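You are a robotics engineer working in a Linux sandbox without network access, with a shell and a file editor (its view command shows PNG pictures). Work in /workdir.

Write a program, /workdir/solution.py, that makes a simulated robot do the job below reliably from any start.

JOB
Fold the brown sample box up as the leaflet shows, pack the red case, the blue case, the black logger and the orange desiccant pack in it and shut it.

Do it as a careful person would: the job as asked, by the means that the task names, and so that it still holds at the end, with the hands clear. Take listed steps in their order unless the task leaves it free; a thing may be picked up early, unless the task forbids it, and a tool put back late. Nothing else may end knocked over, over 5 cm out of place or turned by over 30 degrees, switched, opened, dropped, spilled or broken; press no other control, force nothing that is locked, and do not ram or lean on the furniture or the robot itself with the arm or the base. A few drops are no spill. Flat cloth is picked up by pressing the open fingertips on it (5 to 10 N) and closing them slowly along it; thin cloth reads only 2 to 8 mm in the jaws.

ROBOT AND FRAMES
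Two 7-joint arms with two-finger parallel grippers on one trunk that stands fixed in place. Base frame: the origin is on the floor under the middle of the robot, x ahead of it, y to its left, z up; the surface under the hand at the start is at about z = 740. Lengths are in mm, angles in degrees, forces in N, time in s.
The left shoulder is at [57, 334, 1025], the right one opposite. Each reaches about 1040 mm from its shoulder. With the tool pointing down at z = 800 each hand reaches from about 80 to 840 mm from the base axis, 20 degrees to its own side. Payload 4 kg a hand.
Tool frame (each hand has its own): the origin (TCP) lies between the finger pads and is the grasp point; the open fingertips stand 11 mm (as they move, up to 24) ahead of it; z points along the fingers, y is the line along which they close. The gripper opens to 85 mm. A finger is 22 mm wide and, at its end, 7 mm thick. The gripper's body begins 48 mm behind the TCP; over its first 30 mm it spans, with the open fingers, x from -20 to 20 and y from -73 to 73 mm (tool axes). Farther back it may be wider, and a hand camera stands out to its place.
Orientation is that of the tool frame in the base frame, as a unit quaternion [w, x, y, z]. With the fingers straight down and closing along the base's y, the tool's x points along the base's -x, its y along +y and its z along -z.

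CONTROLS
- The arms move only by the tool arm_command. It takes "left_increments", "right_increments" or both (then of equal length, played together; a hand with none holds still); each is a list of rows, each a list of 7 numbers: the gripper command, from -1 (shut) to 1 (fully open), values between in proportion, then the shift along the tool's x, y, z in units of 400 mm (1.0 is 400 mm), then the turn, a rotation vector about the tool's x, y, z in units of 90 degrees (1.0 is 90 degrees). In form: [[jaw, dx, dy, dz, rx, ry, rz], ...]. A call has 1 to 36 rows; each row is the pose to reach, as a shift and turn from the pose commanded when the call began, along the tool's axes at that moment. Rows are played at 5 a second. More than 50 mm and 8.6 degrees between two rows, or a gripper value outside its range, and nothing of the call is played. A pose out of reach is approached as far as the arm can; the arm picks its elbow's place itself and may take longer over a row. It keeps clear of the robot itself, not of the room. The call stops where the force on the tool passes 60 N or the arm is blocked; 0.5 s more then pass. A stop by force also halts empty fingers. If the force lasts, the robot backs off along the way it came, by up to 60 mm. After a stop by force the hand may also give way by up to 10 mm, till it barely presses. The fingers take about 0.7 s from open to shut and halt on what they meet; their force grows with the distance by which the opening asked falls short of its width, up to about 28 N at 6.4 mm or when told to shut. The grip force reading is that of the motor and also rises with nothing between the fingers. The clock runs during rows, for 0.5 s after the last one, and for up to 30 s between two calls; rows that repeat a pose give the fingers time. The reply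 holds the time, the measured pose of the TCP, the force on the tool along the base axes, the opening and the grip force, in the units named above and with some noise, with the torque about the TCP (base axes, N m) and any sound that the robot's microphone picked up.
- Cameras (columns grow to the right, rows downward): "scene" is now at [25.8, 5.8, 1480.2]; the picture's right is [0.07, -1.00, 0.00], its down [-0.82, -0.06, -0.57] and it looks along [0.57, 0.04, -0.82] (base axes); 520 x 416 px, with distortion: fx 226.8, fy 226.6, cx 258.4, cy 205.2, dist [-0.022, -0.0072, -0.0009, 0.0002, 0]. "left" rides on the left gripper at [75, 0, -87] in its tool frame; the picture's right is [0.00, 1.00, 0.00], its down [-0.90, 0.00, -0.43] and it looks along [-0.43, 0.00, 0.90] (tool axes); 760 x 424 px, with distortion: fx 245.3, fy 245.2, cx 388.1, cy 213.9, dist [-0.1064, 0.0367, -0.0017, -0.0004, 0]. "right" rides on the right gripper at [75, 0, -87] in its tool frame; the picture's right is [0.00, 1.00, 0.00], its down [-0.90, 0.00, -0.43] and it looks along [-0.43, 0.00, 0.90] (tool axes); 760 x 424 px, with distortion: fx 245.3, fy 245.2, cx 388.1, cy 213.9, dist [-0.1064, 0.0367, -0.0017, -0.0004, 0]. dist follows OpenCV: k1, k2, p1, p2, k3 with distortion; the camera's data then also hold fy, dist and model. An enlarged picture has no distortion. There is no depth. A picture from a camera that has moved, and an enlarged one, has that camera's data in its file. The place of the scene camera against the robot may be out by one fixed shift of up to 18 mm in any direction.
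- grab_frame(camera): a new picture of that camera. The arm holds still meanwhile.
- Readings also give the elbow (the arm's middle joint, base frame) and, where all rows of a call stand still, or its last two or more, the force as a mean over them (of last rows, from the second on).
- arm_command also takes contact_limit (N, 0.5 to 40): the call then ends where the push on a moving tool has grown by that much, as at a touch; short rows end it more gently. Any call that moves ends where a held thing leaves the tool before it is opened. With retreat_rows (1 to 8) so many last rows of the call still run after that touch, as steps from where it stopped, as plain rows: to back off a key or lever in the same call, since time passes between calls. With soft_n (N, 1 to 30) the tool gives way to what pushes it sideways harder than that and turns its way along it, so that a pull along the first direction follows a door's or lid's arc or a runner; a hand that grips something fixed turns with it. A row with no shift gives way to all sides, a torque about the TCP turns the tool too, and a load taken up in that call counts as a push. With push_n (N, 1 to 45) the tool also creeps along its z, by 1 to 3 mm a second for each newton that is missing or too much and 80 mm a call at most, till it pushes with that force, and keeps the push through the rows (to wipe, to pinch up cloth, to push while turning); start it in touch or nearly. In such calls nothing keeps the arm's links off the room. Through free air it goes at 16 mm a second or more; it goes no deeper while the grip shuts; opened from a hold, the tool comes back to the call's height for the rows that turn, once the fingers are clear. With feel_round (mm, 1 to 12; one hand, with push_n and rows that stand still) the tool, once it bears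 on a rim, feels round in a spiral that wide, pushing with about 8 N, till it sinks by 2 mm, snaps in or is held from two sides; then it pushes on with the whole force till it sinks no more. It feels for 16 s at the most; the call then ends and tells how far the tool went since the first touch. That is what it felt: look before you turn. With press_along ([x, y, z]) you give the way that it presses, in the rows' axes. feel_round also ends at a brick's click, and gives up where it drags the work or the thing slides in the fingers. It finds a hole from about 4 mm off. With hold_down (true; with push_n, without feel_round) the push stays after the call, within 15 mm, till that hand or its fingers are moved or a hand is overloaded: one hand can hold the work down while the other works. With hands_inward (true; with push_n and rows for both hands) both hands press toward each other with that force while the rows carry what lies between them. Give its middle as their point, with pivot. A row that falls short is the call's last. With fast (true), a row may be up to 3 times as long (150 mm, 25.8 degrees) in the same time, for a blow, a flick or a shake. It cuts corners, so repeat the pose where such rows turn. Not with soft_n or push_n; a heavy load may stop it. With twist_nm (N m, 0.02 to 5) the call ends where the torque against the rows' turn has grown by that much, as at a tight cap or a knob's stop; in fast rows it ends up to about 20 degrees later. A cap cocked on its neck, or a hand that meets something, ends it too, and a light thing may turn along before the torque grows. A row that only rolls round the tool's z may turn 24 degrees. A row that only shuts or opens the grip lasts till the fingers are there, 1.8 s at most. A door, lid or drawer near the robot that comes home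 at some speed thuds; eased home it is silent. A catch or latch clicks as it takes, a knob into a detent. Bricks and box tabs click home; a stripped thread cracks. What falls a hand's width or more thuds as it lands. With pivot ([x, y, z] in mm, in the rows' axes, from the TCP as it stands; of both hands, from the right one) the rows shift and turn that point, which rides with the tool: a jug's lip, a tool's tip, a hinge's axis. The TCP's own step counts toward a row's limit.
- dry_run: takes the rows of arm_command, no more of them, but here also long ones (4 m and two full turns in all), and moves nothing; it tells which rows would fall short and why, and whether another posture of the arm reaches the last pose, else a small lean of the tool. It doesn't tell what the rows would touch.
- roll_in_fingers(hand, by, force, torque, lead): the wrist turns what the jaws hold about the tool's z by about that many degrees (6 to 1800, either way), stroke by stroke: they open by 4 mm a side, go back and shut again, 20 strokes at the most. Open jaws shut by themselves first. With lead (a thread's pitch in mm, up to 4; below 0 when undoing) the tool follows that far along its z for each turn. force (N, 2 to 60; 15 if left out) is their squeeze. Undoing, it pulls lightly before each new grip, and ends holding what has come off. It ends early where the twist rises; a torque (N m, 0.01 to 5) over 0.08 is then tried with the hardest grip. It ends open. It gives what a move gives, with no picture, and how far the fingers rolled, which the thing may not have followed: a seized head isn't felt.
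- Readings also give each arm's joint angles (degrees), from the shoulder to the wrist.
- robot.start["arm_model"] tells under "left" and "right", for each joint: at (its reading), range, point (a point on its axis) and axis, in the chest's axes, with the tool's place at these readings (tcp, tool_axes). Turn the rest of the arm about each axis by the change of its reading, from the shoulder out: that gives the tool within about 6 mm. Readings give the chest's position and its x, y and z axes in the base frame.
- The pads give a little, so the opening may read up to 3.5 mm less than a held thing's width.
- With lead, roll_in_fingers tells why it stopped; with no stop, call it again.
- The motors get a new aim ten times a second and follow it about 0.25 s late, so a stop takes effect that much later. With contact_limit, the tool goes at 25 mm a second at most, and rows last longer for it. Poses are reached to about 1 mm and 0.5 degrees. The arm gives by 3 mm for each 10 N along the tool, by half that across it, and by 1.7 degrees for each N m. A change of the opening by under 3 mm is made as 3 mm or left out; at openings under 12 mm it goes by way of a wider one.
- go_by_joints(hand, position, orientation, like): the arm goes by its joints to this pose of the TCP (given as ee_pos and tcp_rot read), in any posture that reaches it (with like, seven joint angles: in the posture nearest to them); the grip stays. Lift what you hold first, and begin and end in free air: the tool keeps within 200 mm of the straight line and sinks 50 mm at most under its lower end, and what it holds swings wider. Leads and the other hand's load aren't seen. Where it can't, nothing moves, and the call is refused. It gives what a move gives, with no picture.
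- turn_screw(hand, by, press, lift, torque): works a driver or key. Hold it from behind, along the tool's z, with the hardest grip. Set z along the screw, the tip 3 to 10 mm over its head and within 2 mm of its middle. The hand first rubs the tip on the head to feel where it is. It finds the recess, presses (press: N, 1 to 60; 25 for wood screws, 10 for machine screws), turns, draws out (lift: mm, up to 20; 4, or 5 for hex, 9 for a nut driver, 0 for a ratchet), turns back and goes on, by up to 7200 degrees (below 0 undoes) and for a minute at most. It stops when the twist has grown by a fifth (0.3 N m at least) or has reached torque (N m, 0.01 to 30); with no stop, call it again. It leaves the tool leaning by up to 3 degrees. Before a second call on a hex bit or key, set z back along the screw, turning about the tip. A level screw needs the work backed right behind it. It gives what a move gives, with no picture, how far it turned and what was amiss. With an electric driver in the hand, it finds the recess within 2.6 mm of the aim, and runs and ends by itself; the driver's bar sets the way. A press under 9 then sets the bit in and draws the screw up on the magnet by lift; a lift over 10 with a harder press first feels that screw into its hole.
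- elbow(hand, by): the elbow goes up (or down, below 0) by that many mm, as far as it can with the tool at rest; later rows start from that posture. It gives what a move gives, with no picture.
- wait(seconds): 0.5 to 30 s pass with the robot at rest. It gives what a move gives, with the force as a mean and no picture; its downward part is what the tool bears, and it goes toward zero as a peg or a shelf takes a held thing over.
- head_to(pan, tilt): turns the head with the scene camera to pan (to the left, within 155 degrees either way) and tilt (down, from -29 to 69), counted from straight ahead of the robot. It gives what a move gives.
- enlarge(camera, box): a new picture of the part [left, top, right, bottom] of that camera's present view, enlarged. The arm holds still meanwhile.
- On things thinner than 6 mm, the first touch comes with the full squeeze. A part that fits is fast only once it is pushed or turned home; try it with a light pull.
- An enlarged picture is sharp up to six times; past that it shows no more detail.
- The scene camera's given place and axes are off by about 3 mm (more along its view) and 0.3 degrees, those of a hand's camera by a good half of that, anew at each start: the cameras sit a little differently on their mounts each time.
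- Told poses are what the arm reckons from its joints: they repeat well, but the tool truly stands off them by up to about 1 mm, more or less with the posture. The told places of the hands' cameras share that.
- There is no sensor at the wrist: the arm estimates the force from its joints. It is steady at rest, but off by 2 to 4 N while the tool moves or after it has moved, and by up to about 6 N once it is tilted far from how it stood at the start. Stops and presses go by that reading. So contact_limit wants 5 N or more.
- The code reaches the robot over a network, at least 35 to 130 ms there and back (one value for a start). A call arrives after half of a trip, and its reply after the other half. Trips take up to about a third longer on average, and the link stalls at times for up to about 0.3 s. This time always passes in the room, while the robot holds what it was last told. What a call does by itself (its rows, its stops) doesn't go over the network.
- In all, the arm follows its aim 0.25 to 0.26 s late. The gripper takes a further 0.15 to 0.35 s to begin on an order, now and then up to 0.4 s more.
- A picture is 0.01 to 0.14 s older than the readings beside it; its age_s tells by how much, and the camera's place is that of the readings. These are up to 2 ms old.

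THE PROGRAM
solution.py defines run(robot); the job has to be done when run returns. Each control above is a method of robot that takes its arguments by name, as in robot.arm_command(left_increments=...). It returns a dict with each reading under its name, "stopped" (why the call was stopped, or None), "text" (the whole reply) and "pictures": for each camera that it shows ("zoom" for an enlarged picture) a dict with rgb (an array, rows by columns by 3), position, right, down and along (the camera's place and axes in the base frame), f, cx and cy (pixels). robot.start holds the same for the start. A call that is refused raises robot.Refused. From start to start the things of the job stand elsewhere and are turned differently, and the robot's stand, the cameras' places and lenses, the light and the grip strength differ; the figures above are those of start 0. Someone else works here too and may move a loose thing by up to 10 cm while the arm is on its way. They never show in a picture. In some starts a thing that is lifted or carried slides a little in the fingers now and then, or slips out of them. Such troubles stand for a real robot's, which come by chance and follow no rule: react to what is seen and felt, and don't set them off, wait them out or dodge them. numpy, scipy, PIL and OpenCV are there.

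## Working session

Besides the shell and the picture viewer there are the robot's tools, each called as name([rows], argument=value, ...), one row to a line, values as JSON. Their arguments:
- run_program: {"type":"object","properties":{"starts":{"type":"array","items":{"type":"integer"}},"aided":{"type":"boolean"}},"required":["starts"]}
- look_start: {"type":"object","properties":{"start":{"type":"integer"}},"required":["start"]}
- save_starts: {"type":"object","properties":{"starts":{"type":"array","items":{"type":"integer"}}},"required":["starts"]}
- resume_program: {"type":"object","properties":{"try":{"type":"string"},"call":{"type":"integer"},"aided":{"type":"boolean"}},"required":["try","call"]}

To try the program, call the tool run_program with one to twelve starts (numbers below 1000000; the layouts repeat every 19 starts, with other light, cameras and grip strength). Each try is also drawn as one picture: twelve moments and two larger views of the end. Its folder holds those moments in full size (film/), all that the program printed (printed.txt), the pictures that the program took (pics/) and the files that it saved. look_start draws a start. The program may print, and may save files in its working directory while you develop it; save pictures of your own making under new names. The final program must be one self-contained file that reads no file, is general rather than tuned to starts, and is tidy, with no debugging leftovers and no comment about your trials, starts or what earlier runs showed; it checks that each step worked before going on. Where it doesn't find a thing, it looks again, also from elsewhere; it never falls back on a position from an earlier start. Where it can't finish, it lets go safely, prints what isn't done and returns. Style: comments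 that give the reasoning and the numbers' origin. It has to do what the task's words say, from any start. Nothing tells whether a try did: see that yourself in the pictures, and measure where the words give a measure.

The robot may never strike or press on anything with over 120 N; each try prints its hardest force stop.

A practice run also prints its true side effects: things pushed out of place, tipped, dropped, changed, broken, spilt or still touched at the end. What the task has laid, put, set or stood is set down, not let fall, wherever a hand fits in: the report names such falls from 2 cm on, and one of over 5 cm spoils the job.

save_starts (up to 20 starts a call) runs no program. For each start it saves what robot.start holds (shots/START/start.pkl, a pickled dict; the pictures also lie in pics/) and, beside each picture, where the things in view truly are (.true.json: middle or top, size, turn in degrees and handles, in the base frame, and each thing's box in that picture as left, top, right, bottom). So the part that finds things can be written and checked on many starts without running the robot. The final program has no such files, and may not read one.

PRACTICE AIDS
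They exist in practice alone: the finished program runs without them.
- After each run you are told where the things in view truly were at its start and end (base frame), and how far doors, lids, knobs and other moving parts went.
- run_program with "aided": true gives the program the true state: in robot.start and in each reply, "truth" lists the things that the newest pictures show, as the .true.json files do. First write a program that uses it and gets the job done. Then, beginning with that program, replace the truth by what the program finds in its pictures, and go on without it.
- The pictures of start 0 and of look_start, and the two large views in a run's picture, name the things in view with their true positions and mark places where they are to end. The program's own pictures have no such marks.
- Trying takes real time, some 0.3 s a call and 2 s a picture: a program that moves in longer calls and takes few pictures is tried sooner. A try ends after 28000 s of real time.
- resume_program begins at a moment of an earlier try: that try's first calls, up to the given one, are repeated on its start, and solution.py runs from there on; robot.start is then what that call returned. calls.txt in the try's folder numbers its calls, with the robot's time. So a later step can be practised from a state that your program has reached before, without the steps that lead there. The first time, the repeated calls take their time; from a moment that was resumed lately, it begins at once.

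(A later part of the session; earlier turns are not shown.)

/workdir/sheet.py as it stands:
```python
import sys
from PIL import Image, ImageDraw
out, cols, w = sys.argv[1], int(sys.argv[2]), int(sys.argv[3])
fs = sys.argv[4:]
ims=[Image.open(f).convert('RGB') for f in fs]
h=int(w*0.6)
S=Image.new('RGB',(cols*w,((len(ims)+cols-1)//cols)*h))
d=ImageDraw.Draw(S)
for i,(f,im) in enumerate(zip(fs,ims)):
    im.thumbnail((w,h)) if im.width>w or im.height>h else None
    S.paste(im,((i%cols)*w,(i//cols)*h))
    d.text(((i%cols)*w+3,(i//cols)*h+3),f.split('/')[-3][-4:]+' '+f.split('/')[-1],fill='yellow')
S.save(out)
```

```bash
cd /workdir; cmp solution.py final_087.py && echo same; cat src/f_fold.py
```

```text
same
class Crease:
    """One hand working at one crease of the box.

    Places are given as x (outward from the crease), z (up) and t (along it).  `slant` leans
    the wrist along the crease, to keep it in reach or clear of the other hand.
    """

    def __init__(self, bench, hand, point, out, spin, length, slant=0):
        self.bench, self.arms, self.hand = bench, bench.arms, hand
        self.point, self.out = np.r_[point, 0.], np.r_[out, 0.]
        self.along = np.abs(self.out[[1, 0, 2]])
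        self.spin, self.length, self.slant = spin, length, slant
        self.clearances = cycle((0, .5, -.5))        # the arm errs by 0.5 mm, so each try differs

    def move(self, path, step=6, **options):
        self.arms.move(self.hand, path, step, **options)

    def finger(self, x, z, tilt=10, t=0, slant=None, jaws=0):
        """The pose that puts the edge of the fingertip which faces the crease at (x, z, t)."""
        slant = self.slant if slant is None else slant
        axes = lean(*(self.out * tilt + self.along * slant)[:2], self.spin)
        at = (0, -(7 + jaws / 2) * np.sign(axes[:, 1] @ self.out), tip_ahead(jaws) if jaws else TIP)
        return self.bench.tip(self.point + self.out * x + self.along * t + (0, 0, z), axes, at)

    def pinch(self, angle, radius, tilt, gap, out=0):
        """The pose for jaws on a raised lip, `gap` mm from its crease, when the panels between
        that crease (`radius` mm out) and this one stand at `angle`."""
        x = radius * cos(angle) + gap * sin(tilt) + out
        z = CARD / 2 + radius * sin(angle) + gap * cos(tilt)
        return self.bench.tip(self.point + self.out * x + (0, 0, z), lean(*self.out[:2] * tilt, self.spin))

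    def take(self, radius, jaws, gap):
        """Grips a lip that stands 15 to 35 degrees up from a flat panel.

        Sliding in from outside, 3 mm over the table, the lower finger lifts it to lie between the pads.
        """
        low = 6 + .28 * jaws
        self.move([self.pinch(0, radius, 30, 60, 30), self.pinch(0, radius, 30, low, 34)], 10, jaws=jaws)
        self.move([self.pinch(0, radius, 30, low, 14), self.pinch(0, radius, 30, gap + 2)])
        self.move([self.pinch(0, radius, 30, gap)] * 3, jaws=0)
        self.check_grip()

    def check_grip(self):
        if not 1.5 < self.arms.opening(self.hand) < 7:
            raise Failed('the jaws do not have the card')

    def crack(self, top=55, via=None):
        """Gets a flat panel off the table; tells whether the pad kept hold of it.

        No finger fits under 3 mm of card, so the outer finger's pad, leaning back 14 degrees,
        presses 14 N on the cut edge and rides up on an arc, taking the edge along by friction.
        """
        bench, hand, length = self.bench, self.hand, self.length
        axes = lean(*self.along[:2] * self.slant, 0) @ lean(0, 0, 0).T @ lean(*self.out[:2] * 14, self.spin)
        jaws = 22 + abs(self.slant) / 3.5        # so wide that the inner finger stays off the card
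        at = (0, jaws / 2 * np.sign(axes[:, 1] @ self.out), tip_ahead(jaws))

        def pad(x, z):
            return bench.tip(self.point + self.out * x + (0, 0, z + ground), axes, at)

        def pad_now():
            p = bench.tip_now(hand, at) - self.point
            return p @ self.out, p[2] - ground

        # With the fingertip's lowest corner on the table, the pad overlaps the edge by only 1.3 mm.
        ground = 1 + 10 * abs(sin(self.slant))
        bench.go(hand, pad(length + 8, 10), jaws, via=via)
        idle, sag = bench.force(hand) @ self.out, pad_now()[1] - 10
        if carry(bench.box.frame(), self.point + self.out * length)[0] > bench.table_edge + 25:
            # So the table is felt for, and the finger starts in pressed 1.8 mm down on it.
            self.move(pad(length + 7, -3.5 - sag), 4)
            ground += max(pad_now()[1], -.5) - sag
        else:
            # Here it would catch on the table's own edge, so it comes in level with the top instead;
            # a slanted finger meets that edge with its corner alone, and needs 1 mm more.
            self.move(pad(length + 7, 1 - sag), 4)
            ground += .8 + abs(self.slant) / 35 + next(self.clearances) - (pad_now()[1] - 1 + sag)
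        squeeze = 3
        for i in range(6):
            self.move(pad(length - squeeze, -1.8 + .5 * min(i, 2)), 2)
            felt = bench.force(hand) @ self.out - idle
            if felt > 13 or i == 5:
                break
            give = pad_now()[0] - length + squeeze
            squeeze += np.clip((14.5 - felt) * max(give, 1) / max(felt, 3), 1.5, 6)
        edge = pad_now()[0]
        if felt > 8:
            # The aim stays as far inside the edge's arc as the arm gave way under the push.
            radius = 2 * length - squeeze - edge - .5
            self.move([pad(edge - length + radius * cos(a), radius * sin(a) - 1.2)
                       for a in np.linspace(0, top, 11)[1:]], 2)
            felt = bench.force(hand) @ self.out - idle
            self.arms.wait(5)
        x, z = pad_now()
        self.move([pad(x + 6, z + 6), pad(length + 14, max(z, 25) + 12)])
        return felt > 5

    def lift(self, start=20):
        """The shut fingertips go behind the raised edge, clear of the table, and stand the panel up."""
        length = self.length

        def height(angle):
            return max(length * sin(angle) - 7, 3 + 11 * abs(sin(self.slant)))

        self.move([self.finger(length + 14, length)] * 3, 10, jaws=0)
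        self.move([self.finger(length + 8, height(start))]
                  + [self.finger(length * cos(a) - 4, height(a)) for a in np.linspace(start, 90, 12)])

    def overfold(self, peak, t=0, slant=None, deeper=0):
        """Card springs back to about 0.6 of the angle at which it was held for 8 s."""
        slant = self.slant if slant is None else slant
        radius = self.length - 6

        def pose(angle, down=0):
            share = min(1, (angle - 85) / 15)
            return self.finger(radius * cos(angle) + .15 * down, CARD / 2 + radius * sin(angle) - down,
                               t=t * share, slant=self.slant + (slant - self.slant) * share)

        self.move([pose(a) for a in np.linspace(min(95, peak), peak, 10)])
        if deeper:
            self.move(pose(peak, deeper), 3)
        self.arms.wait(8)
        self.move([pose(a) for a in np.linspace(peak, min(100, peak), 5)]
                  + [self.finger(25, radius + 3, t=t, slant=slant),
                     self.finger(30, self.length + 20, t=t, slant=slant)], 8)


# What each stage asks of the box's place: its most awkward hand poses (hand, fingertip, lean
# of the wrist) and the spots that card, fingers or grippers sweep.
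TRAY_POSES = [('left', (0, 10, 0), (0, 20)), ('left', (155, 108, 90), (15, 15)),
              ('left', (0, 70, 110), (0, 0)), ('right', (-132, -105, 13), (0, -40))]
BLANK_SPOTS = [(140, 130), (140, 0), (140, -130), (127, -261), (70, -322), (-70, -322), (86, 186), (-86, 186)]
FIRST_WORK = TRAY_POSES + [('left', (-137, -5, 10), (-14, 15))], BLANK_SPOTS
TRAY_WORK = TRAY_POSES, BLANK_SPOTS + [(184, 30), (184, -30), (172, 130), (172, -130), (0, 222)]
LID_WORK = ([('left', (0, -225, 90), (0, 20)), ('left', (37, -31, 80), (0, 0)),
             ('right', (-135, -215, 0), (-14, -42))],
            [(172, -185), (172, -245), (0, -360), (93, 90), (0, 90), (-93, 90)])


class Folder(Bench):
    """The leaflet's steps."""

    def until(self, what, done, action, tries=4, will_do=None, creases=()):
        """Repeats an action until a measurement says that it has worked.

        `will_do` is a milder test, for when the tries have run out; `creases` are those that a
        broken-off action may have left at any angle.
        """
        for _ in range(tries):
            if done():
                return
            try:
                action()
            except Failed as trouble:
                print(f'{what}: {trouble}')
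                self.recover(creases)
        if not (done() or will_do and will_do()):
            raise Failed(f'{what} did not work')

    def bend(self, crease, angle, action, also=(), least=None, tries=4):
        """Works at a crease until it is seen to rest beyond `angle`, or in the end beyond `least`."""
        self.until(f'folding the {crease}', lambda: self.box[crease] > angle, action, tries,
                   lambda: self.box[crease] > (least or angle), [crease, *also])

    def recover(self, creases=()):
        self.let_go()
        if self.room is not None:       # the box has been found
            self.park('right', height=230)
            self.level_tray()
            self.park('left', height=230)
            self.look(**{name: self.box[name] for name in creases})
            if self.work and self.box['back wall'] + self.box['flap'] < 15:     # it can still be slid
                self.slide(self.work)

    def measure(self, name, expected):
        self.look(**{name: expected})

    def fold_side(self, end):
        name, hand = f'{END[end]} side', 'left' if end < 0 else 'right'
        sign = SIDE[hand]
        # Near the robot the wrist also leans left, away from the right shoulder.
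        crease = Crease(self, hand, (91.5 * end, -5 * sign), (end, 0), 270 * sign, 48.5, 15 * (end < 0))

        def fold():
            self.hold(OTHER[hand], -10 * sign)
            self.brace((end, 0))
            if self.box[name] < 15:
                raised_up = crease.crack(via=150 * sign)
                self.measure(name, 24 * raised_up)
            if self.box[name] >= 15:
                crease.lift()
                crease.overfold(146, 50 * sign, 15 * sign if end < 0 else 10 * sign, deeper=10)
                # At 146 degrees the ears meet the blank and are bent back a little.
                self.look(**{name: 87, f'{END[end]} front ear': -15, f'{END[end]} back ear': -15})

        self.bend(name, 76, fold, least=70)

    def fold_ear(self, end, way):
        """A fingertip sweeps the ear about its upright crease, to 148 degrees so that it rests at 86."""
        name = f'{END[end]} {"front" if way > 0 else "back"} ear'
        hand = 'left' if way > 0 else 'right'
        tilt = 15 if end > 0 else 30 if way > 0 else 40     # near the robot, lean clear of the shoulder

        def pose(angle, gap=0, z=13 if tilt > 30 else 9):
            out = np.array([-end * sin(angle), way * cos(angle), 0])
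            face = np.array([end * cos(angle), way * sin(angle), 0])
            off = CARD / 2 + np.abs(face[:2]) @ (7, 10) + gap
            axes = lean(15 * (face[0] if end > 0 else max(face[0], 0)), way * tilt, 270 * way)
            return self.tip((93 * end, 78.3 * way, z) + out * (44 if way > 0 else 40) + face * off, axes)

        def fold():
            self.hold(*(('right', -35, 36) if way > 0 else ('left', 10)))
            start = min(-22, self.box[name])
            self.go(hand, pose(start, 12), 0, via=150 * way)
            self.arms.move(hand, [pose(a) for a in np.linspace(start, 148, 13)], 6)
            self.arms.wait(8)
            self.arms.move(hand, [pose(a) for a in np.linspace(148, 70, 5)] + [pose(70, 5, 75)], 8)
            self.measure(name, 86)

        self.bend(name, 60, fold)

    def raise_front(self):
        self.bend('front wall', 25, self.pull_front_up, ['inner wall'])

    def lock_front(self):
        # Unless its tabs are in, the wall springs back to about 50 degrees.
        self.bend('front wall', 78, self.roll_front_in, ['wall top', 'inner wall'])

    def raise_back(self):
        self.bend('back wall', 15, self.pull_back_up, ['flap'])

    def is_shut(self):
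        return self.box['back wall'] > 78 and self.box['lid'] > 83

    def shut(self):
        self.until('shutting the lid', self.is_shut, self.tuck_lid_in, 3, creases=['back wall', 'lid', 'flap'])

    def pull_front_up(self):
        """The left hand takes the inner wall and with it stands the front wall up."""
        self.hold('right', -35, 36)
        self.brace((0, 1))
        lip = Crease(self, 'left', (0, 133), (0, 1), 0, 50.3)
        wall = Crease(self, 'left', (0, 81.5), (0, 1), 0, 48)
        if self.box['inner wall'] + self.box['wall top'] < 15:
            raised_up = lip.crack(62)
            self.measure('inner wall', 24 * raised_up)
        if self.box['inner wall'] + self.box['wall top'] < 15:
            return
        wall.take(55, 40, 22)
        wall.move([wall.pinch(a, 55, 30 - a / 3, 22) for a in np.linspace(0, 90, 16)[1:]])
        self.arms.wait(6)
        wall.move([wall.pinch(a, 55, 25, 22) for a in (75, 60)])
        self.arms.grip('left', 30)
        wall.move([wall.pinch(60, 55, 25, 72), wall.pinch(60, 55, 10, 72, 50)], 10)
        self.look(front_wall=50, wall_top=0, inner_wall=10)

    def roll_front_in(self):
        """Rolls the inner wall over the ears and presses its tabs into their slots."""
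        self.hold('right', -35, 36)
        wall = Crease(self, 'left', (0, 81.5), (0, 1), 0, 48)

        def on_wall(angle, radius, jaws, gap=0):
            """The outer pad flat on the wall's outside, its tip `radius` mm from the crease."""
            off = 2 + gap
            point = 0, 81.5 + radius * cos(angle) + off * sin(angle), radius * sin(angle) - off * cos(angle)
            return self.tip(point, lean(0, 90 - angle, 0), (0, jaws / 2, tip_ahead(jaws)))

        if self.box['wall top'] + self.box['inner wall'] < 55:
            # With the jaws 46 mm open the inner finger rolls the lip over the wall's top, 53 mm up,
            # and the outer finger comes down outside the wall and keeps it upright.
            self.go('left', wall.finger(75, 62, jaws=46), 46)
            wall.move([wall.finger(88 * cos(a), 88 * sin(a), jaws=46) for a in np.linspace(50, 90, 6)])
            wall.move([wall.finger(38 * cos(a), 53 + 38 * sin(a), max(0, (180 - a) / 9), jaws=46)
                       for a in np.linspace(95, 200, 22)], 5)
        else:
            # The lip is curled over already.  The jaws come down along the leaning wall, the inner
            # finger on to the lip, and stand the wall up between them.
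            start = self.box['front wall']
            self.go('left', on_wall(start, 100, 38, 6), 38)
            wall.move([on_wall(start, 42, 38, 6), *(on_wall(a, 42, 38) for a in np.linspace(start, 90, 7))])
        try:
            # Going down, the jaws close on both walls and bring the inner one upright.
            for jaws, z in ((38, 38), (33, 31), (28, 25), (22, 20), (15, 17), (7, 15)):
                wall.move(on_wall(90, z, jaws), 3, jaws=jaws)
            if self.arms.opening('left') > 32:       # the two walls stand only 10 mm apart
                raise Failed('the inner wall does not go down')
            self.press_tabs_in()
        finally:
            # Unless its tabs are in, the wall springs open and would wedge itself between the jaws.
            wall.move([self.tip((0, 78, 15), lean(0, 0, 0))] * 4, jaws=85)
        self.park('left')
        self.look(front_wall=90, wall_top=92, inner_wall=88)

    def press_tabs_in(self):
        """While the left jaws squeeze both walls together, the right hand presses on their top."""
        self.holder = None
        axes, back = lean(22, -28, -270), lean(0, -36, -270)
        self.arms.move('right', [self.tip((0, -35, 30), back), self.tip((0, -35, 80), back),
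                                 self.tip((65, 0, 80), axes), self.tip((65, 78, 75), axes)])
        self.look(['right'], front_wall=90, wall_top=52, inner_wall=120)
        self.press('right', self.tip((65, 78, 52), axes), 44)       # the tabs click at 20 to 35 N
        self.arms.grip('left', 24)          # rid of the pads' friction, they go right home
        self.arms.move('right', self.tip((65, 78, 75), axes), 5)
        self.park('right')

    def pull_back_up(self):
        """The right hand takes the flap and with it creases the back wall; then the lid is laid flat."""
        lip = Crease(self, 'right', (0, -282.5), (0, -1), -180, 39.5)
        wall = Crease(self, 'right', (0, -81.5), (0, -1), -180, 48.5)
        self.park('right', 380)
        self.hold('left', -225, height=130)
        self.brace((0, -1))
        if self.box['flap'] < 15:
            raised_up = lip.crack(via=-380)
            self.measure('flap', 24 * raised_up)
        if self.box['flap'] < 15:
            return
        wall.take(201, 32, 19)
        self.box['flap'] = 60
        self.hold('left', 10, 22)
        wall.check_grip()
        arc = [wall.pinch(a, 201, 30 - a / 3, 19) for a in np.linspace(0, 90, 16)]
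        wall.move(arc[1:], 15)
        self.arms.wait(6)
        # Held flat again, a crease would lose its set.  So the tray is let go and tips up
        # by 32 degrees while the lid is laid down for its own creases.
        self.holder = None
        axes = lean(0, 22, 270)
        self.arms.move('left', [self.tip((0, 10, 90), axes), self.tip((0, 120, 220), axes)], 20)
        wall.move(arc[-2::-1], 15)
        self.box.lid_down, self.box['back wall'] = True, 32
        self.hold('left', -210, height=220)
        self.arms.grip('right', 26)
        wall.move(wall.pinch(0, 201, 30, 60, 10), 10)
        self.look(back_wall=32, flap=32)

    def lid_arc(self):
        """The left fingertip's way from the pinned lid up to where it is clear of the free one."""
        return [self.tip((0, -81.5 - 128 * cos(a), 10 + 128 * sin(a)), lean(0, 20, 270))
                for a in range(0, 61, 15)]

    def hold_lid(self):
        """Pins the lid down again, if a mishap has let it up."""
        if not self.box.lid_down:
            self.park('right', 380)
            self.go('left', self.lid_arc()[-1], 0, 220)
            self.arms.move('left', self.lid_arc()[::-1], 10)
            self.press('left', self.tip((0, -210, 0), lean(0, 20, 270)), 27)
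            self.holder, self.box.lid_down = ('left', -210), True
            self.look(back_wall=32)

    def fold_flap(self):
        """The flap is folded to only 55 degrees: its spring against the inner wall keeps the lid shut."""
        crease = Crease(self, 'right', (0, -282.5), (0, -1), -180, 39.5)

        def fold():
            self.hold_lid()
            crease.lift(30)
            crease.overfold(96)
            self.measure('flap', 55)

        self.bend('flap', 43, fold, least=35)

    def fold_wing(self, end):
        name = f'{END[end]} wing'
        # The near wing lies by the right shoulder, so the wrist has to lean far out.
        crease = Crease(self, 'right', (87.5 * end, -215), (end, 0), -270, 39, -42 * (end < 0))

        def fold():
            self.hold_lid()
            self.brace((end, 0))
            if self.box[name] < 12:
                raised_up = crease.crack(via=-350)
                self.measure(name, 22 * raised_up)
            if self.box[name] >= 12:
                crease.lift()
                crease.overfold(157 if end > 0 else 150, -25, -20 if end > 0 else None)
                self.measure(name, 94)

        # Under 88 degrees a wing would land on the side wall; so short a panel is read to about 7.
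        self.bend(name, 86, fold, least=78, tries=3)

    def level_tray(self):
        """Lid and tray nearly balance, so the tray may stay tipped up with nothing holding the lid.

        A fingertip sweeps through where its front wall would then be, 50 mm over a level one.
        """
        if self.box.lid_down:
            self.go('left', self.tip((0, -20, 100), lean(0, 20, 270)), 0)
            self.arms.move('left', self.tip((0, 70, 100), lean(0, 20, 270)), 8)
        self.holder, self.box.lid_down = None, False

    def release_lid(self):
        """The left hand lets the lid rise slowly, so that the tray settles and does not jump."""
        self.park('right', 380)
        if self.box.lid_down:
            self.arms.move('left', self.lid_arc(), 10)
        self.level_tray()
        self.park('left')
        self.look(back_wall=31)

    def tuck_lid_in(self):
        """Raises the back wall, swings the lid over and tucks the flap in behind the front wall."""
        move, up = self.arms.move, (0, 0, 1)
        left, right = lean(0, 25, 270), lean(0, -35, -270)

        def under_lid(angle, radius):
            point = (-15, -81.5 - radius * cos(angle), CARD / 2 + radius * sin(angle))
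            return self.touch(point, (0, -sin(angle), -cos(angle)), right)

        def on_lid(angle):
            normal = np.array([0, -cos(angle), sin(angle)])
            point = (-15, -81.5 + 80 * sin(angle), 50 + 80 * cos(angle)) + normal * CARD / 2
            return self.touch(point, normal, right)

        def on_flap(lid, flap, gap=0):
            """The fingertip's edge on the flap's outside, 21 mm from its crease."""
            both = lid + flap
            point = np.array([15, -81.5 + 152.5 * sin(lid) + 21 * sin(both),
                              50 + 152.5 * cos(lid) + 21 * cos(both)])
            point += (CARD / 2 + gap) * np.array([0, -cos(both), sin(both)])
            return self.tip(point, lean(0, 15, 270), (-10, 0, TIP))

        def behind(gap):
            return self.touch((-15, -83 - gap, 40), (0, -1, 0), right)

        # The left hand steadies the box on the front wall's top, outside the flap's way.
        self.go('left', self.touch((45, 86, 62), up, left), 0)
        self.look(['left'])
        move('left', [self.touch((45, 86, z), up, left) for z in (62, 40)], 4)
        self.go('right', self.tip((-15, -330, 14), right), 0, 220)
        move('right', [self.tip((-15, -275, 12), right), *(under_lid(a, 185) for a in np.linspace(10, 85, 10)),
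                       under_lid(85, 130), under_lid(93, 130)], 15)
        self.arms.wait(8)
        move('right', [on_lid(a) for a in np.linspace(5, 50, 10)], 8)
        move('left', [self.tip((45, 100, 70), left), self.tip((45, 125, 150), left)], 20)
        move('right', [on_lid(55), on_lid(60)], 8)
        self.look(back_wall=90, lid=57)
        # The left finger takes the lid over by its flap; the right one becomes a stop behind the box.
        move('left', [on_flap(50, 60, 25), on_flap(60, 60, 5), on_flap(62, 62)], 10)
        move('right', [on_lid(45), self.tip((-15, -115, 100), right), behind(20)], 15)
        self.look(back_wall=90, lid=61, flap=62)
        move('right', behind(0), 8)
        # Bent to 106 degrees, the flap's edge clears the inner wall on its way down.
        move('left', [on_flap(*a) for a in ((63, 75), (64, 90), (65, 106), (72, 106), (77, 105), (80, 103))], 4)
        # Let go now, the lid might ride up again.  So the left finger, still at the flap, pins the
        # box by its front wall, which frees the right one to come on top of the lid.
        move('left', frame((0, 0, -6)) @ on_flap(80, 103), 3)
        move('right', [behind(15), self.tip((-15, -105, 85), right), on_lid(62)], 15)
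        move('right', [on_lid(70), on_lid(79)], 5)
        move('left', [on_flap(80, 103), on_flap(80, 103, 20), frame((0, 0, 50)) @ on_flap(80, 103, 30)], 6)
        move('right', [on_lid(85), on_lid(91)], 3)
        self.arms.wait(8)
        move('right', on_lid(70), 5)
        for hand in HANDS:
            self.park(hand)
        self.look(back_wall=88, lid=92, flap=85)
        if not self.is_shut():
            self.look(back_wall=50, lid=40, flap=58)        # where it springs back to
```

```bash
cd /workdir; sed -n '68,$p' src/b_vision.py; sed -n '/^class Arms/,$p' src/d_motion.py
```

```text
            if len(pixels) > 2:
                cv2.fillConvexPoly(mask, cv2.convexHull(np.int32(np.round(pixels * 8))), 1, shift=3)
        return mask


# The patch of table that is mapped from above: rows run along x, columns along y.
CELL = 4.0
GRID = np.stack(np.meshgrid(np.arange(120, 900, CELL), np.arange(-760, 440, CELL), [TABLE_Z + CARD],
                            indexing='ij'), -1)[:, :, 0]


def from_above(view, image):
    return view.sample(image, view.project(GRID)[0])


def match_outline(view, box, reach):
    """Where the box's outline truly runs: steps from card to table within `reach` mm of the model."""
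    low, up, along, out = box.edges()
    pixels, depth = view.project(low)
    way = view.project(low + along)[0] - pixels
    normal = way[:, ::-1] * [1, -1] / (norm(way, axis=1, keepdims=True) + 1e-9)
    normal *= np.sign(np.sum(normal * (view.project(low + out)[0] - pixels), 1))[:, None]
    # Of the card's two faces, the one that shows farther out makes the outline.
    upper = np.sum(normal * (view.project(low + up)[0] - pixels), 1) > 0
    pixels = view.project(low + up * upper[:, None])[0]
    beyond = view.sample(view.paint(box.solids().values()),
                         pixels[:, None] + normal[:, None] * np.array([2, 4, 7])[:, None])
    keep = np.flatnonzero((depth > 30) & (beyond.max(1) < .3) & (pixels > 0).all(1)
                          & (pixels < view.shape[::-1]).all(1))
    if not len(keep):
        return None
    mm = depth[keep] / view.focal[0]                      # size of a pixel at each point
    steps = np.arange(-34, 35)
    line = pixels[keep, None] + normal[keep, None] * steps[:, None]
    card, table, warmth = (view.sample(i, line) for i in (view.card, view.table, view.warmth))
    # Card 2 to 4 pixels inside and table 3 to 5 outside leaves room for blur and contact shadow.
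    k = np.arange(5, len(steps) - 6)
    inside, outside = (sum(a[:, k + i] for i in r) / 3 for a, r in
                       ((card, (-4, -3, -2)), (table, (3, 4, 5))))
    half = sum(warmth[:, k + i] for i in (-3, -2, 3, 4)) / 4
    a, b = warmth[:, k] - half, warmth[:, k + 1] - half
    offset = steps[k] + a / np.maximum(a - b, 1e-6)
    good = ((inside > .8) & (outside > .8) & (a >= 0) & (b < 0)
            & (np.abs(offset) < np.maximum(reach / mm, 2)[:, None]))
    best = np.argmin(np.where(good, np.abs(offset), 99), 1)
    rows = np.flatnonzero(good.any(1))
    index = keep[rows]
    found = pixels[index] + normal[index] * offset[rows, best[rows]][:, None]
    return view, index, upper[index, None], normal[index], found, mm[rows]


def least_squares(unknowns, residuals, scale):
    """One robust Gauss-Newton step.  An unknown is (dict, key, expected value, spread)."""
    r = residuals()
    jacobian = np.zeros((len(r), len(unknowns)))
    for i, (values, key, _, _) in enumerate(unknowns):
        values[key] += .05
        jacobian[:, i] = (residuals() - r) / .05
        values[key] -= .05
    # Neighbouring edge points err together, so each counts as if good to only 2 mm.
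    weight = 1 / (1 + (r / scale) ** 2) / 2 ** 2
    prior = np.array([1 / sd ** 2 for *_, sd in unknowns])
    pull = np.array([values[key] - expected for values, key, expected, _ in unknowns])
    cover = inv(jacobian.T * weight @ jacobian + np.diag(prior))
    for (values, key, _, _), step in zip(unknowns, cover @ (jacobian.T * weight @ r + prior * pull)):
        values[key] -= step
    return r, np.sqrt(np.diag(cover))


def fit_box(views, box, creases=(), cameras=(), reach=16):
    """Fits the model's outline to the pictures; tells whether that pins the box down."""
    unknowns = [(box.values, key, box[key], sd) for key, sd in (('x', 20), ('y', 20), ('yaw', 8))]
    unknowns += [(box.values, name, box[name], sd) for name, sd in dict(creases).items()]
    unknowns += [(c.values, i, 0, c.sd[i]) for c in cameras for i in range(6)]
    for reach in (reach, reach, 10, 6, 4, 3):
        matches = [m for m in (match_outline(v, box, reach) for v in views) if m]
        if sum(len(m[1]) for m in matches) < 15:
            return False

        def residuals():
            low, up = box.edges()[:2]
            return np.concatenate([
                np.sum((view.project(low[i] + up[i] * upper)[0] - found) * normal, 1) * mm
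                for view, i, upper, normal, found, mm in matches])

        for _ in range(2):
            r, spread = least_squares(unknowns, residuals, reach / 4)
    return np.median(np.abs(r)) < 1 and max(spread[:2]) < 1.5 and spread[2] < .8


def misfit(view, box):
    """The share of the box's visible silhouette that shows table instead of card."""
    mask = view.paint(box.solids().values()) > 0
    return view.table[mask].sum() / max(1, (view.table | view.card)[mask].sum())


def search_box(view, box, turns):
    """Coarse search: slides the model's silhouette, seen from above, over the whole table."""
    seen = from_above(view, view.score)
    start, best = dict(box.values), (0, box['x'], box['y'], box['yaw'])
    for angle in turns:
        box['yaw'] = start['yaw'] + angle
        shape = from_above(view, view.paint(box.solids().values()))
        col, row, w, h = cv2.boundingRect(np.uint8(shape > .5))
        if w and h:
            _, score, _, at = cv2.minMaxLoc(
                cv2.matchTemplate(seen, shape[row:row + h, col:col + w], cv2.TM_CCORR))
            best = max(best, (score, start['x'] + (at[1] - row) * CELL,
                              start['y'] + (at[0] - col) * CELL, box['yaw']))
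    _, box['x'], box['y'], box['yaw'] = best
    return best[0] * CELL ** 2


def scan_crease(views, box, crease, expected):
    """The angle at which a crease's panels cover the most card and the least table.

    Pixels within 1.5 mm of the rest of the box, or of the table's border, do not count: there the
    model's small errors would outweigh the evidence.  Between equals the expected angle wins.
    """
    clouds = box.solids()
    moving = [name for name in clouds if hangs_on(name, crease)]
    evidence = []
    for view in views:
        mm = norm(clouds[crease].mean(0) - view.pose()[:3, 3]) / view.focal[0]
        rim = np.ones((2 * round(max(1, 1.5 / mm)) + 1,) * 2)
        fixed = cv2.dilate(view.paint(c for name, c in clouds.items() if name not in moving), rim)
        evidence.append((np.float32(view.card) - cv2.erode(np.uint8(view.table), rim)) * (1 - fixed) * mm ** 2)
    scores = {}
    for angle in range(-44 if 'ear' in crease else 0, max(100, expected + 15), 4):
        box[crease] = angle
        clouds = box.solids()
        scores[angle] = sum(e[view.paint(clouds[name] for name in moving) > 0].sum()
                            for view, e in zip(views, evidence)) - 8 * abs(angle - expected) ** .5
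    box[crease] = max(scores, key=scores.get)


def read_box(views, box, expected):
    """Fits the box's place, and the creases that were `expected` to change; tells whether it fits."""
    box.values.update(expected)
    spread = {name: 8 if name in expected else 3 for name in list(PANELS)[1:]
              if name in expected or abs(box[name]) > 4}
    fitted = fit_box(views, box, spread)
    if fitted and expected:
        for name, angle in expected.items():
            scan_crease(views, box, name, angle)
        fitted = fit_box(views, box, spread, reach=10)
    return fitted and misfit(views[0], box) < .08


class Arms:
    """Plays paths of TCP poses, given in the base frame."""

    def __init__(self, robot):
        self.robot, self.state = robot, robot.start
        self.aim = {hand: self.pose(hand) for hand in HANDS}
        self.jaws = {hand: self.opening(hand) for hand in HANDS}

    def call(self, control, **arguments):
        try:
            reply = getattr(self.robot, control)(**arguments)
        except self.robot.Refused as refusal:
            raise Failed(f'{control} was refused: {refusal}') from None
        if 'left_ee_pos' in reply:
            self.state = reply
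        return reply

    def pose(self, hand):
        w, x, y, z = self.state[hand + '_tcp_rot']
        return frame(self.state[hand + '_ee_pos'], Rotation.from_quat([x, y, z, w]).as_matrix())

    def opening(self, hand):
        return self.state[hand + '_opening']

    def force(self, hand):
        return np.array(self.state[hand + '_wrist_force'])

    def wait(self, seconds):
        self.call('wait', seconds=seconds)

    def rows(self, hand, path, step):
        """The path cut into rows of at most `step` mm and 8 degrees."""
        rows = []
        for a, b in zip([self.aim[hand]] + path, path):
            twist = Rotation.from_matrix(a[:3, :3].T @ b[:3, :3]).as_rotvec()
            n = int(np.ceil(max(norm((b - a)[:3, 3]) / step, np.degrees(norm(twist)) / 8, 1) - 1e-6))
            rows += [frame(a[:3, 3] + (b - a)[:3, 3] * s, a[:3, :3] @ cv2.Rodrigues(twist * s)[0])
                     for s in np.linspace(0, 1, n + 1)[1:]]
        return rows

    def increments(self, hand, rows):
        """As many of the rows as one call takes, in the form that it takes them."""
        grip = float(np.clip(self.jaws[hand] / 42.5 - 1, -1, 1))
        increments = []
        for row in rows[:36]:
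            change = inv(self.aim[hand]) @ row
            twist = Rotation.from_matrix(change[:3, :3]).as_rotvec(degrees=True)
            if norm(twist) > 165:        # beyond half a turn a rotation vector flips
                break
            increments.append([grip, *(change[:3, 3] / 400).tolist(), *(twist / 90).tolist()])
        return increments

    def play(self, rows, **options):
        """One call, with rows for one hand or both.  Tells why it stopped, or None."""
        increments = {hand: self.increments(hand, rows[hand]) for hand in rows}
        reply = self.call('arm_command', **{hand + '_increments': increments[hand] for hand in rows}, **options)
        for hand in rows:
            self.aim[hand] = rows[hand][len(increments[hand]) - 1]
            if f'{hand} hand out of reach' in reply['text']:
                self.aim[hand] = self.pose(hand)
                reply['stopped'] = reply['stopped'] or 'out of reach'
            elif "on the row's line" in reply['text']:        # a touch; these are all made straight down
                self.aim[hand] = frame((0, 0, (self.pose(hand) - self.aim[hand])[2, 3])) @ self.aim[hand]
        if 'commanded pose is now the measured' in reply['text']:
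            # This takes the push off a hand that stood still, too: it is given back at once.
            idle = {hand: [self.aim[hand]] * 2 for hand in HANDS
                    if hand not in rows and norm((self.aim[hand] - self.pose(hand))[:3, 3]) > 3}
            self.aim = {hand: self.pose(hand) for hand in HANDS}
            if idle and 'passed its limit' not in str(reply['stopped']):
                self.play(idle)
        return reply['stopped']

    def move(self, hand, path, step=45, jaws=None, **options):
        """Moves one hand along a path.  With a contact_limit, tells whether it met something."""
        path = [path] if isinstance(path, np.ndarray) else list(path)
        if jaws is not None:
            self.jaws[hand] = jaws
        while path:
            path = self.rows(hand, path, step)
            n = len(self.increments(hand, path))
            played, path = path[:n], path[n:]
            stopped = self.play({hand: played}, **options)
            gaps = [norm((row - self.aim[hand])[:3, 3]) for row in played]
            if stopped and 'left the tool' in stopped:
                # Card coming free of the fingers also ends a call; go on from the nearest row.
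                path = played[int(np.argmin(gaps)):] + path
            elif stopped and 'contact_limit' in options:
                return True
            elif stopped:
                raise Failed(f'the {hand} hand was stopped: {stopped}')
            elif not path and gaps[-1] > 12:
                raise Failed(f'the {hand} hand cannot reach its aim')
        return False

    def settle(self, hand):
        """In free air, makes up for the arm's sag and for the rounding of the readings."""
        aim = self.aim[hand]
        for _ in range(2):       # a stretched arm is still creeping when it is first read
            miss = (self.pose(hand) - aim)[:3, 3]
            if 1.2 < norm(miss) < 15 and norm(self.force(hand)) < 6:
                self.aim[hand] = frame(miss) @ aim
                self.move(hand, aim)

    def grip(self, hand, jaws):
        self.move(hand, [self.aim[hand]] * 3, jaws=jaws)

    def rise(self, hand, height):
        """Straight up, to at least this height of the TCP over the table."""
        clear = raised(self.aim[hand], max(height, self.pose(hand)[2, 3] - TABLE_Z))
        try:
            if clear[2, 3] > self.aim[hand][2, 3] + 1:
                self.move(hand, clear)
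        except Failed:
            if self.pose(hand)[2, 3] < TABLE_Z + 100:       # above the walls, a stretched arm may fall short
                raise

    def by_joints(self, hand, pose, like):
        x, y, z, w = Rotation.from_matrix(pose[:3, :3]).as_quat().tolist()
        self.call('go_by_joints', hand=hand, position=pose[:3, 3].tolist(),
                  orientation=[w, x, y, z], like=like)
        self.aim[hand] = self.pose(hand)
```

```bash
cd /workdir; A=runs/090_start1929/pics; B=runs/090_start1935/pics; ls $A | grep png | tail -14 | tr '\n' ' '; echo; ls $B | grep png | tail -42 | tr '\n' ' '; echo;  python3 sheet.py v/a.png 3 640 $(ls $A/*.png | tail -9)
```

```text
572_zoom.png 573_left.png 574_right.png 576_zoom.png 577_left.png 588_zoom.png 589_left.png 590_right.png 593_zoom.png 594_left.png 595_right.png 604_zoom.png 605_left.png 606_right.png 
338_left.png 342_zoom.png 343_left.png 346_zoom.png 347_left.png 348_right.png 355_zoom.png 356_left.png 357_right.png 371_zoom.png 372_left.png 373_right.png 379_zoom.png 380_left.png 381_right.png 393_zoom.png 394_left.png 395_right.png 405_zoom.png 406_left.png 407_right.png 416_zoom.png 417_left.png 418_right.png 425_zoom.png 426_left.png 427_right.png 436_zoom.png 437_left.png 438_right.png 447_zoom.png 448_left.png 449_right.png 459_zoom.png 460_left.png 461_right.png 470_zoom.png 471_left.png 472_right.png 478_zoom.png 479_left.png 480_right.png 
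```

View /workdir/v/a.png

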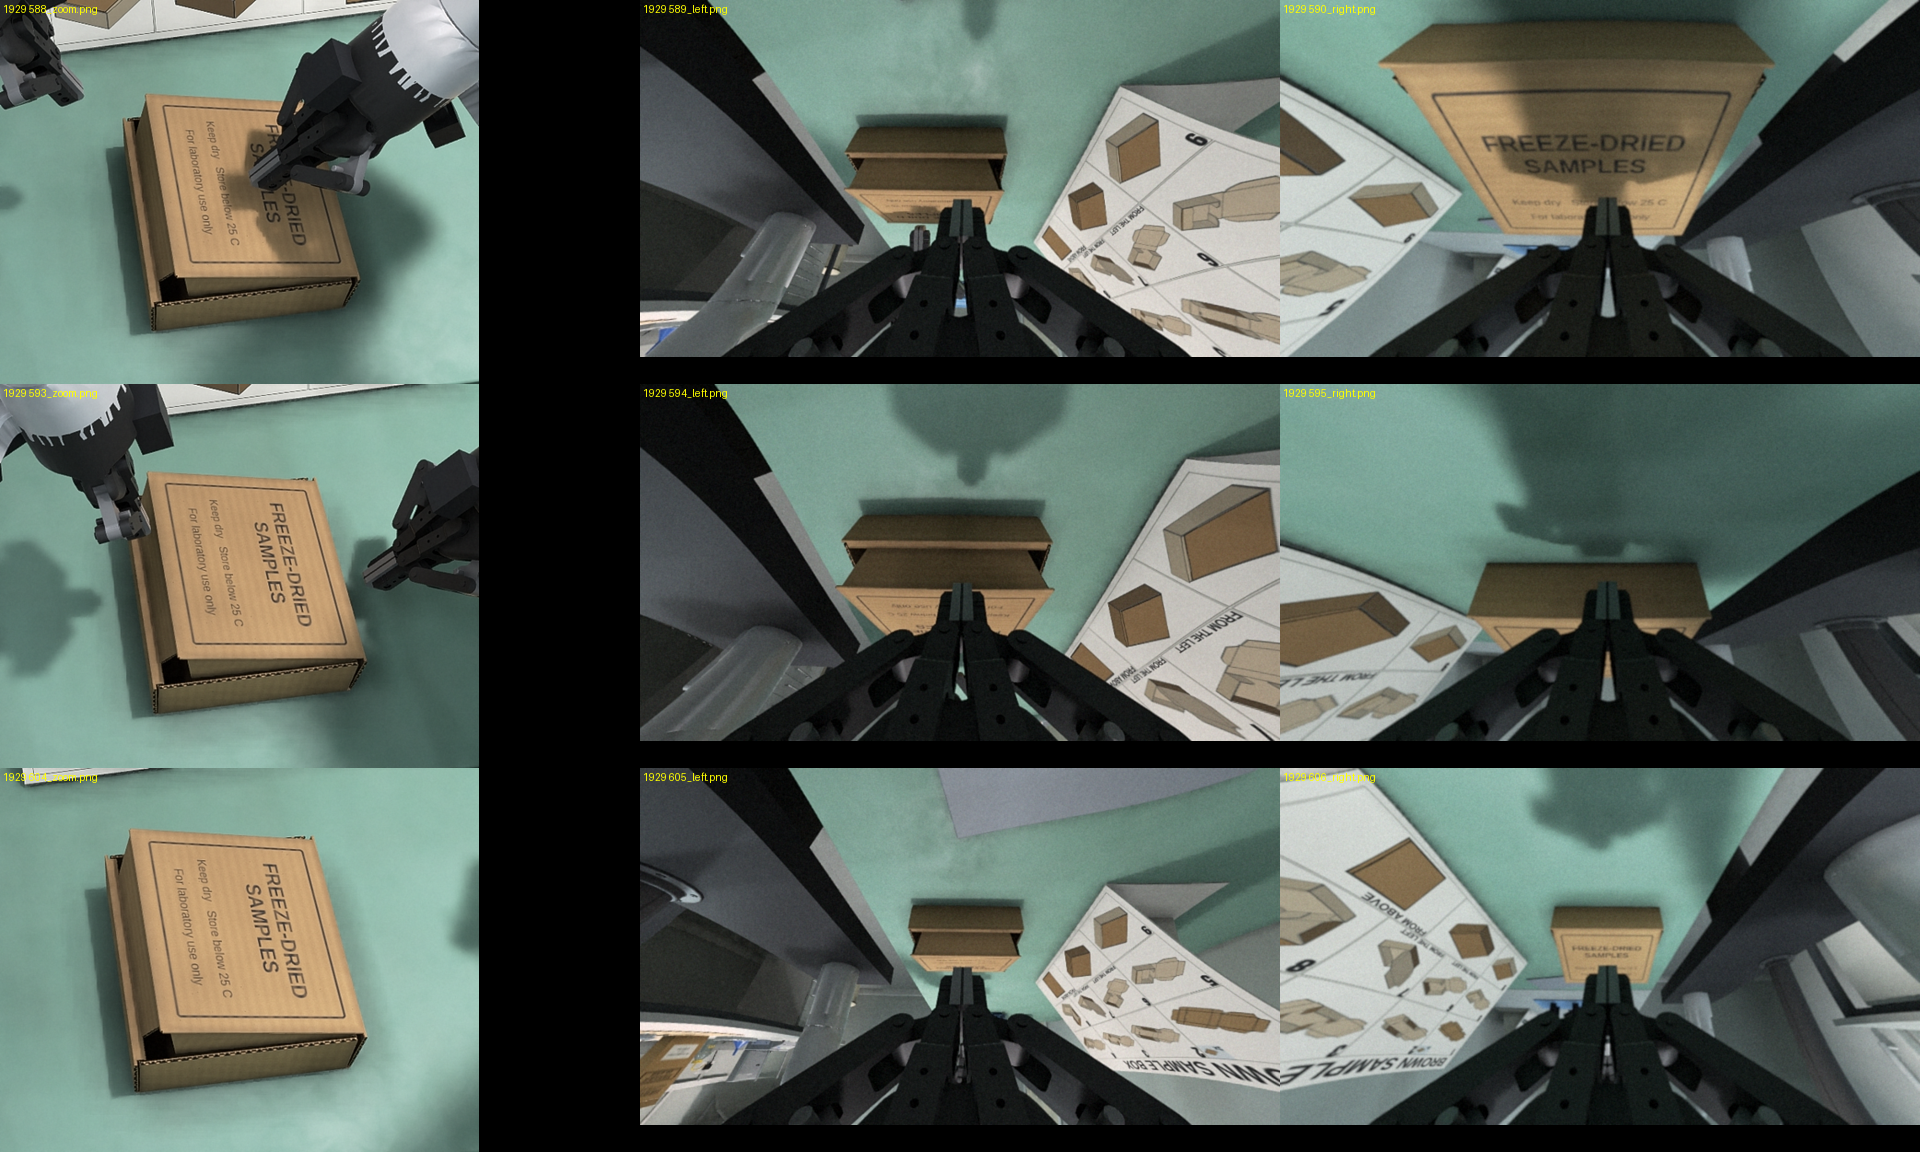

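```bash
cd /workdir; for f in $(ls runs/*/log.txt | tail -42); do n=$(grep -c tuck_lid_in $f); [ $n -gt 10 ] && { echo -n "$(echo $f | cut -d/ -f2) "; grep -E "^[0-9]+ tuck_lid_in.* L\[" $f | tail -3 | head -2 | sed -E 's/^[0-9]+ tuck_lid_in:[0-9]+<until:[0-9]+ //; s/ w[0-9]+\/[0-9]+.*//' | tr '\n' '|'; echo; }; done; grep -E "tuck_lid_in" runs/089_start1928/log.txt | cut -c1-230 | tail -18
```

```text
085_start1905 L[15.2 80.5 54. ] e[0.1 1.7 1.2] F[ 1.5  2.6 -0.1]|L[15.4 80.4 50.4] e[0.3 1.6 3.6] F[-1.5  4.2  4.8]|
085_start1907 L[16.4 81.  53.6] e[1.3 2.2 0.8] F[3.  3.9 2.7]|L[16.5 81.1 50.5] e[1.4 2.3 3.7] F[1.7 6.2 8. ]|
085_start1915 L[15.8 79.9 53.1] e[0.8 1.1 0.3] F[-0.2  4.2  1.3]|L[15.6 79.8 50.7] e[0.6 1.1 3.9] F[-1.5  5.4  9. ]|
089_start1928 L[16.3 80.1 52.5] e[ 1.1  1.3 -0.3] F[-0.4  2.6  2.6]|L[16.5 79.9 50.6] e[1.3 1.2 3.8] F[-4.2  5.6  9.7]|
597 go:810<tuck_lid_in:1378 R[ -15.6 -329.    13.1] e[-0.7  0.9 -1. ] F[0.1 1.1 0.8] w0/0 | fbe=86 ffe=90 fs=90 flap=58 fw=89 iw=87 lid=2 nfe=90 ns=90 wt=92
600 tuck_lid_in:1379<until:1100 R[-15.3 -82.3 132.1] e[-0.3  0.2  0.3] F[-0.8 -0.6  0.9] w0/0 | ffe=90 fs=90 fw=95 flap=58 fw=89 iw=87 lid=10 nfe=90 nw=96 wt=92
602 tuck_lid_in:1382<until:1100 R[-15.  -21.7 104.1] e[-0.  -0.   0.8] F[3.  0.2 0.8] w0/0 | bw=90 ffe=90 fs=90 fw=95 flap=58 fw=89 iw=87 lid=49 nw=96 wt=92
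603 tuck_lid_in:1383<until:1100 L[ 45.2 125.5 149.8] e[ 0.1  0.6 -0.3] F[-0.1  0.1  0.4] w0/0 | bw=90 fbe=90 fw=95 flap=58 iw=87 lid=49 nbe=90 ns=90 nw=96 wt=92
604 tuck_lid_in:1384<until:1100 R[-15.2 -13.6  93.4] e[-0.3 -0.2  1.3] F[ 2.4 -0.   3.8] w0/0 | bw=90 fbe=90 fw=95 flap=58 iw=87 lid=58 nbe=90 ns=90 nw=96 wt=92
607 LOOK tuck_lid_in:1385<until:1100 0.7s at [ 413.8 -149.8    3.1] ERR[-1.2  0.2  0.1] fw=91 wt=92/92 iw=88/87 bw=91/90 lid=58/58 flap=58/58 ns=94/90 nfe=87 nbe=82/90* nw=92/96 fs=88 ffe=85 fbe=91/90 fw=97/95
608 tuck_lid_in:1387<until:1100 L[ 15.7  82.  108.7] e[0.6 1.  0.2] F[0.7 1.6 2.5] w0/0 | bw=90 ffe=90 fw=95 flap=66 fw=89 iw=87 lid=60 nbe=90 nw=96 wt=92
609 tuck_lid_in:1388<until:1100 R[ -15.6 -110.6   40.3] e[-0.6  0.6  0.2] F[0.2 2.  2. ] w0/0 | bw=90 fbe=90 ffe=90 fw=95 flap=67 fw=89 iw=87 lid=60 nbe=90 wt=92
612 LOOK tuck_lid_in:1389<until:1100 1.0s at [ 414.  -149.9    3. ] ERR[-1.   0.1 -0. ] fw=90/89 wt=92/92 iw=88/87 bw=90/90 lid=61/60 flap=65/67 ns=92 nfe=86 nbe=81/90* nw=92 fs=89 ffe=86/90 fbe=91/90 fw=97/95
613 tuck_lid_in:1390<until:1100 R[-15.1 -91.2  40.6] e[-0.1 -0.   0.5] F[-0.8 -1.4  1. ] w0/0 | bw=90 fbe=90 ffe=90 flap=67 fw=89 iw=87 lid=60 nbe=90 nw=96 wt=92
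614 tuck_lid_in:1392<until:1100 L[16.3 80.1 52.5] e[ 1.1  1.3 -0.3] F[-0.4  2.6  2.6] w0/0 | bw=90 fbe=90 ffe=90 flap=101 fw=89 iw=87 lid=78 nbe=90 nfe=90 wt=92
615 tuck_lid_in:1395<until:1100 L[16.5 79.9 50.6] e[1.3 1.2 3.8] F[-4.2  5.6  9.7] w0/0 | bw=90 fbe=90 ffe=90 flap=101 fw=89 iw=87 lid=79 nbe=90 nfe=90 wt=92
616 tuck_lid_in:1396<until:1100 R[-15.8 -11.3  90.9] e[-0.8  0.8  0.9] F[ 1.  -0.4  0.3] w0/0 | bw=86 ffe=90 flap=92 fw=89 iw=87 lid=83 nbe=89 nfe=90 nw=96 wt=92
617 tuck_lid_in:1397<until:1100 R[-15.   -3.6  72.3] e[-0.   0.4  1.5] F[-0.8 -0.3  2.8] w0/0 | bw=86 ffe=90 flap=92 fw=89 iw=87 lid=83 nfe=90 ns=90 nw=96 wt=92
618 tuck_lid_in:1398<until:1100 L[ 16.2 109.  101.4] e[1.1 0.3 0.1] F[-1.4  0.1 -1.2] w0/0 | bw=86 fw=95 flap=92 fw=89 iw=87 lid=83 nbe=89 ns=90 nw=96 wt=92
619 tuck_lid_in:1399<until:1100 R[-15.8  -1.2  57.1] e[-0.8  0.1  1.1] F[0.9 1.4 2. ] w0/0 | bw=87 fw=95 flap=86 fw=89 iw=87 lid=93 nbe=89 ns=90 nw=95 wt=92
621 tuck_lid_in:1401<until:1100 R[-15.6  -7.5  81.7] e[-0.6  0.2  0.4] F[0.5 1.  0.7] w0/0 | bw=87 ffe=90 flap=86 fw=89 iw=87 lid=93 nbe=89 ns=89 nw=95 wt=92
629 LOOK tuck_lid_in:1404<until:1100 0.9s at [ 415.1 -153.8    2.2] ERR[-0.9  0.2  0.2] fw=91/89 wt=92/92 iw=88/87 bw=88/87 lid=89/93 flap=84/86 ns=92 nfe=86/90 nbe=84/89 nw=92 fs=91 ffe=86/90 fbe=91/89 fw=97
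```

```bash
cd /workdir; B=runs/090_start1935/pics; python3 sheet.py v/a.png 3 640 $B/393_zoom.png $B/394_left.png $B/395_right.png $B/405_zoom.png $B/406_left.png $B/407_right.png $B/416_zoom.png $B/417_left.png $B/418_right.png $B/447_zoom.png $B/448_left.png $B/449_right.png
```

```text
(no output)
```

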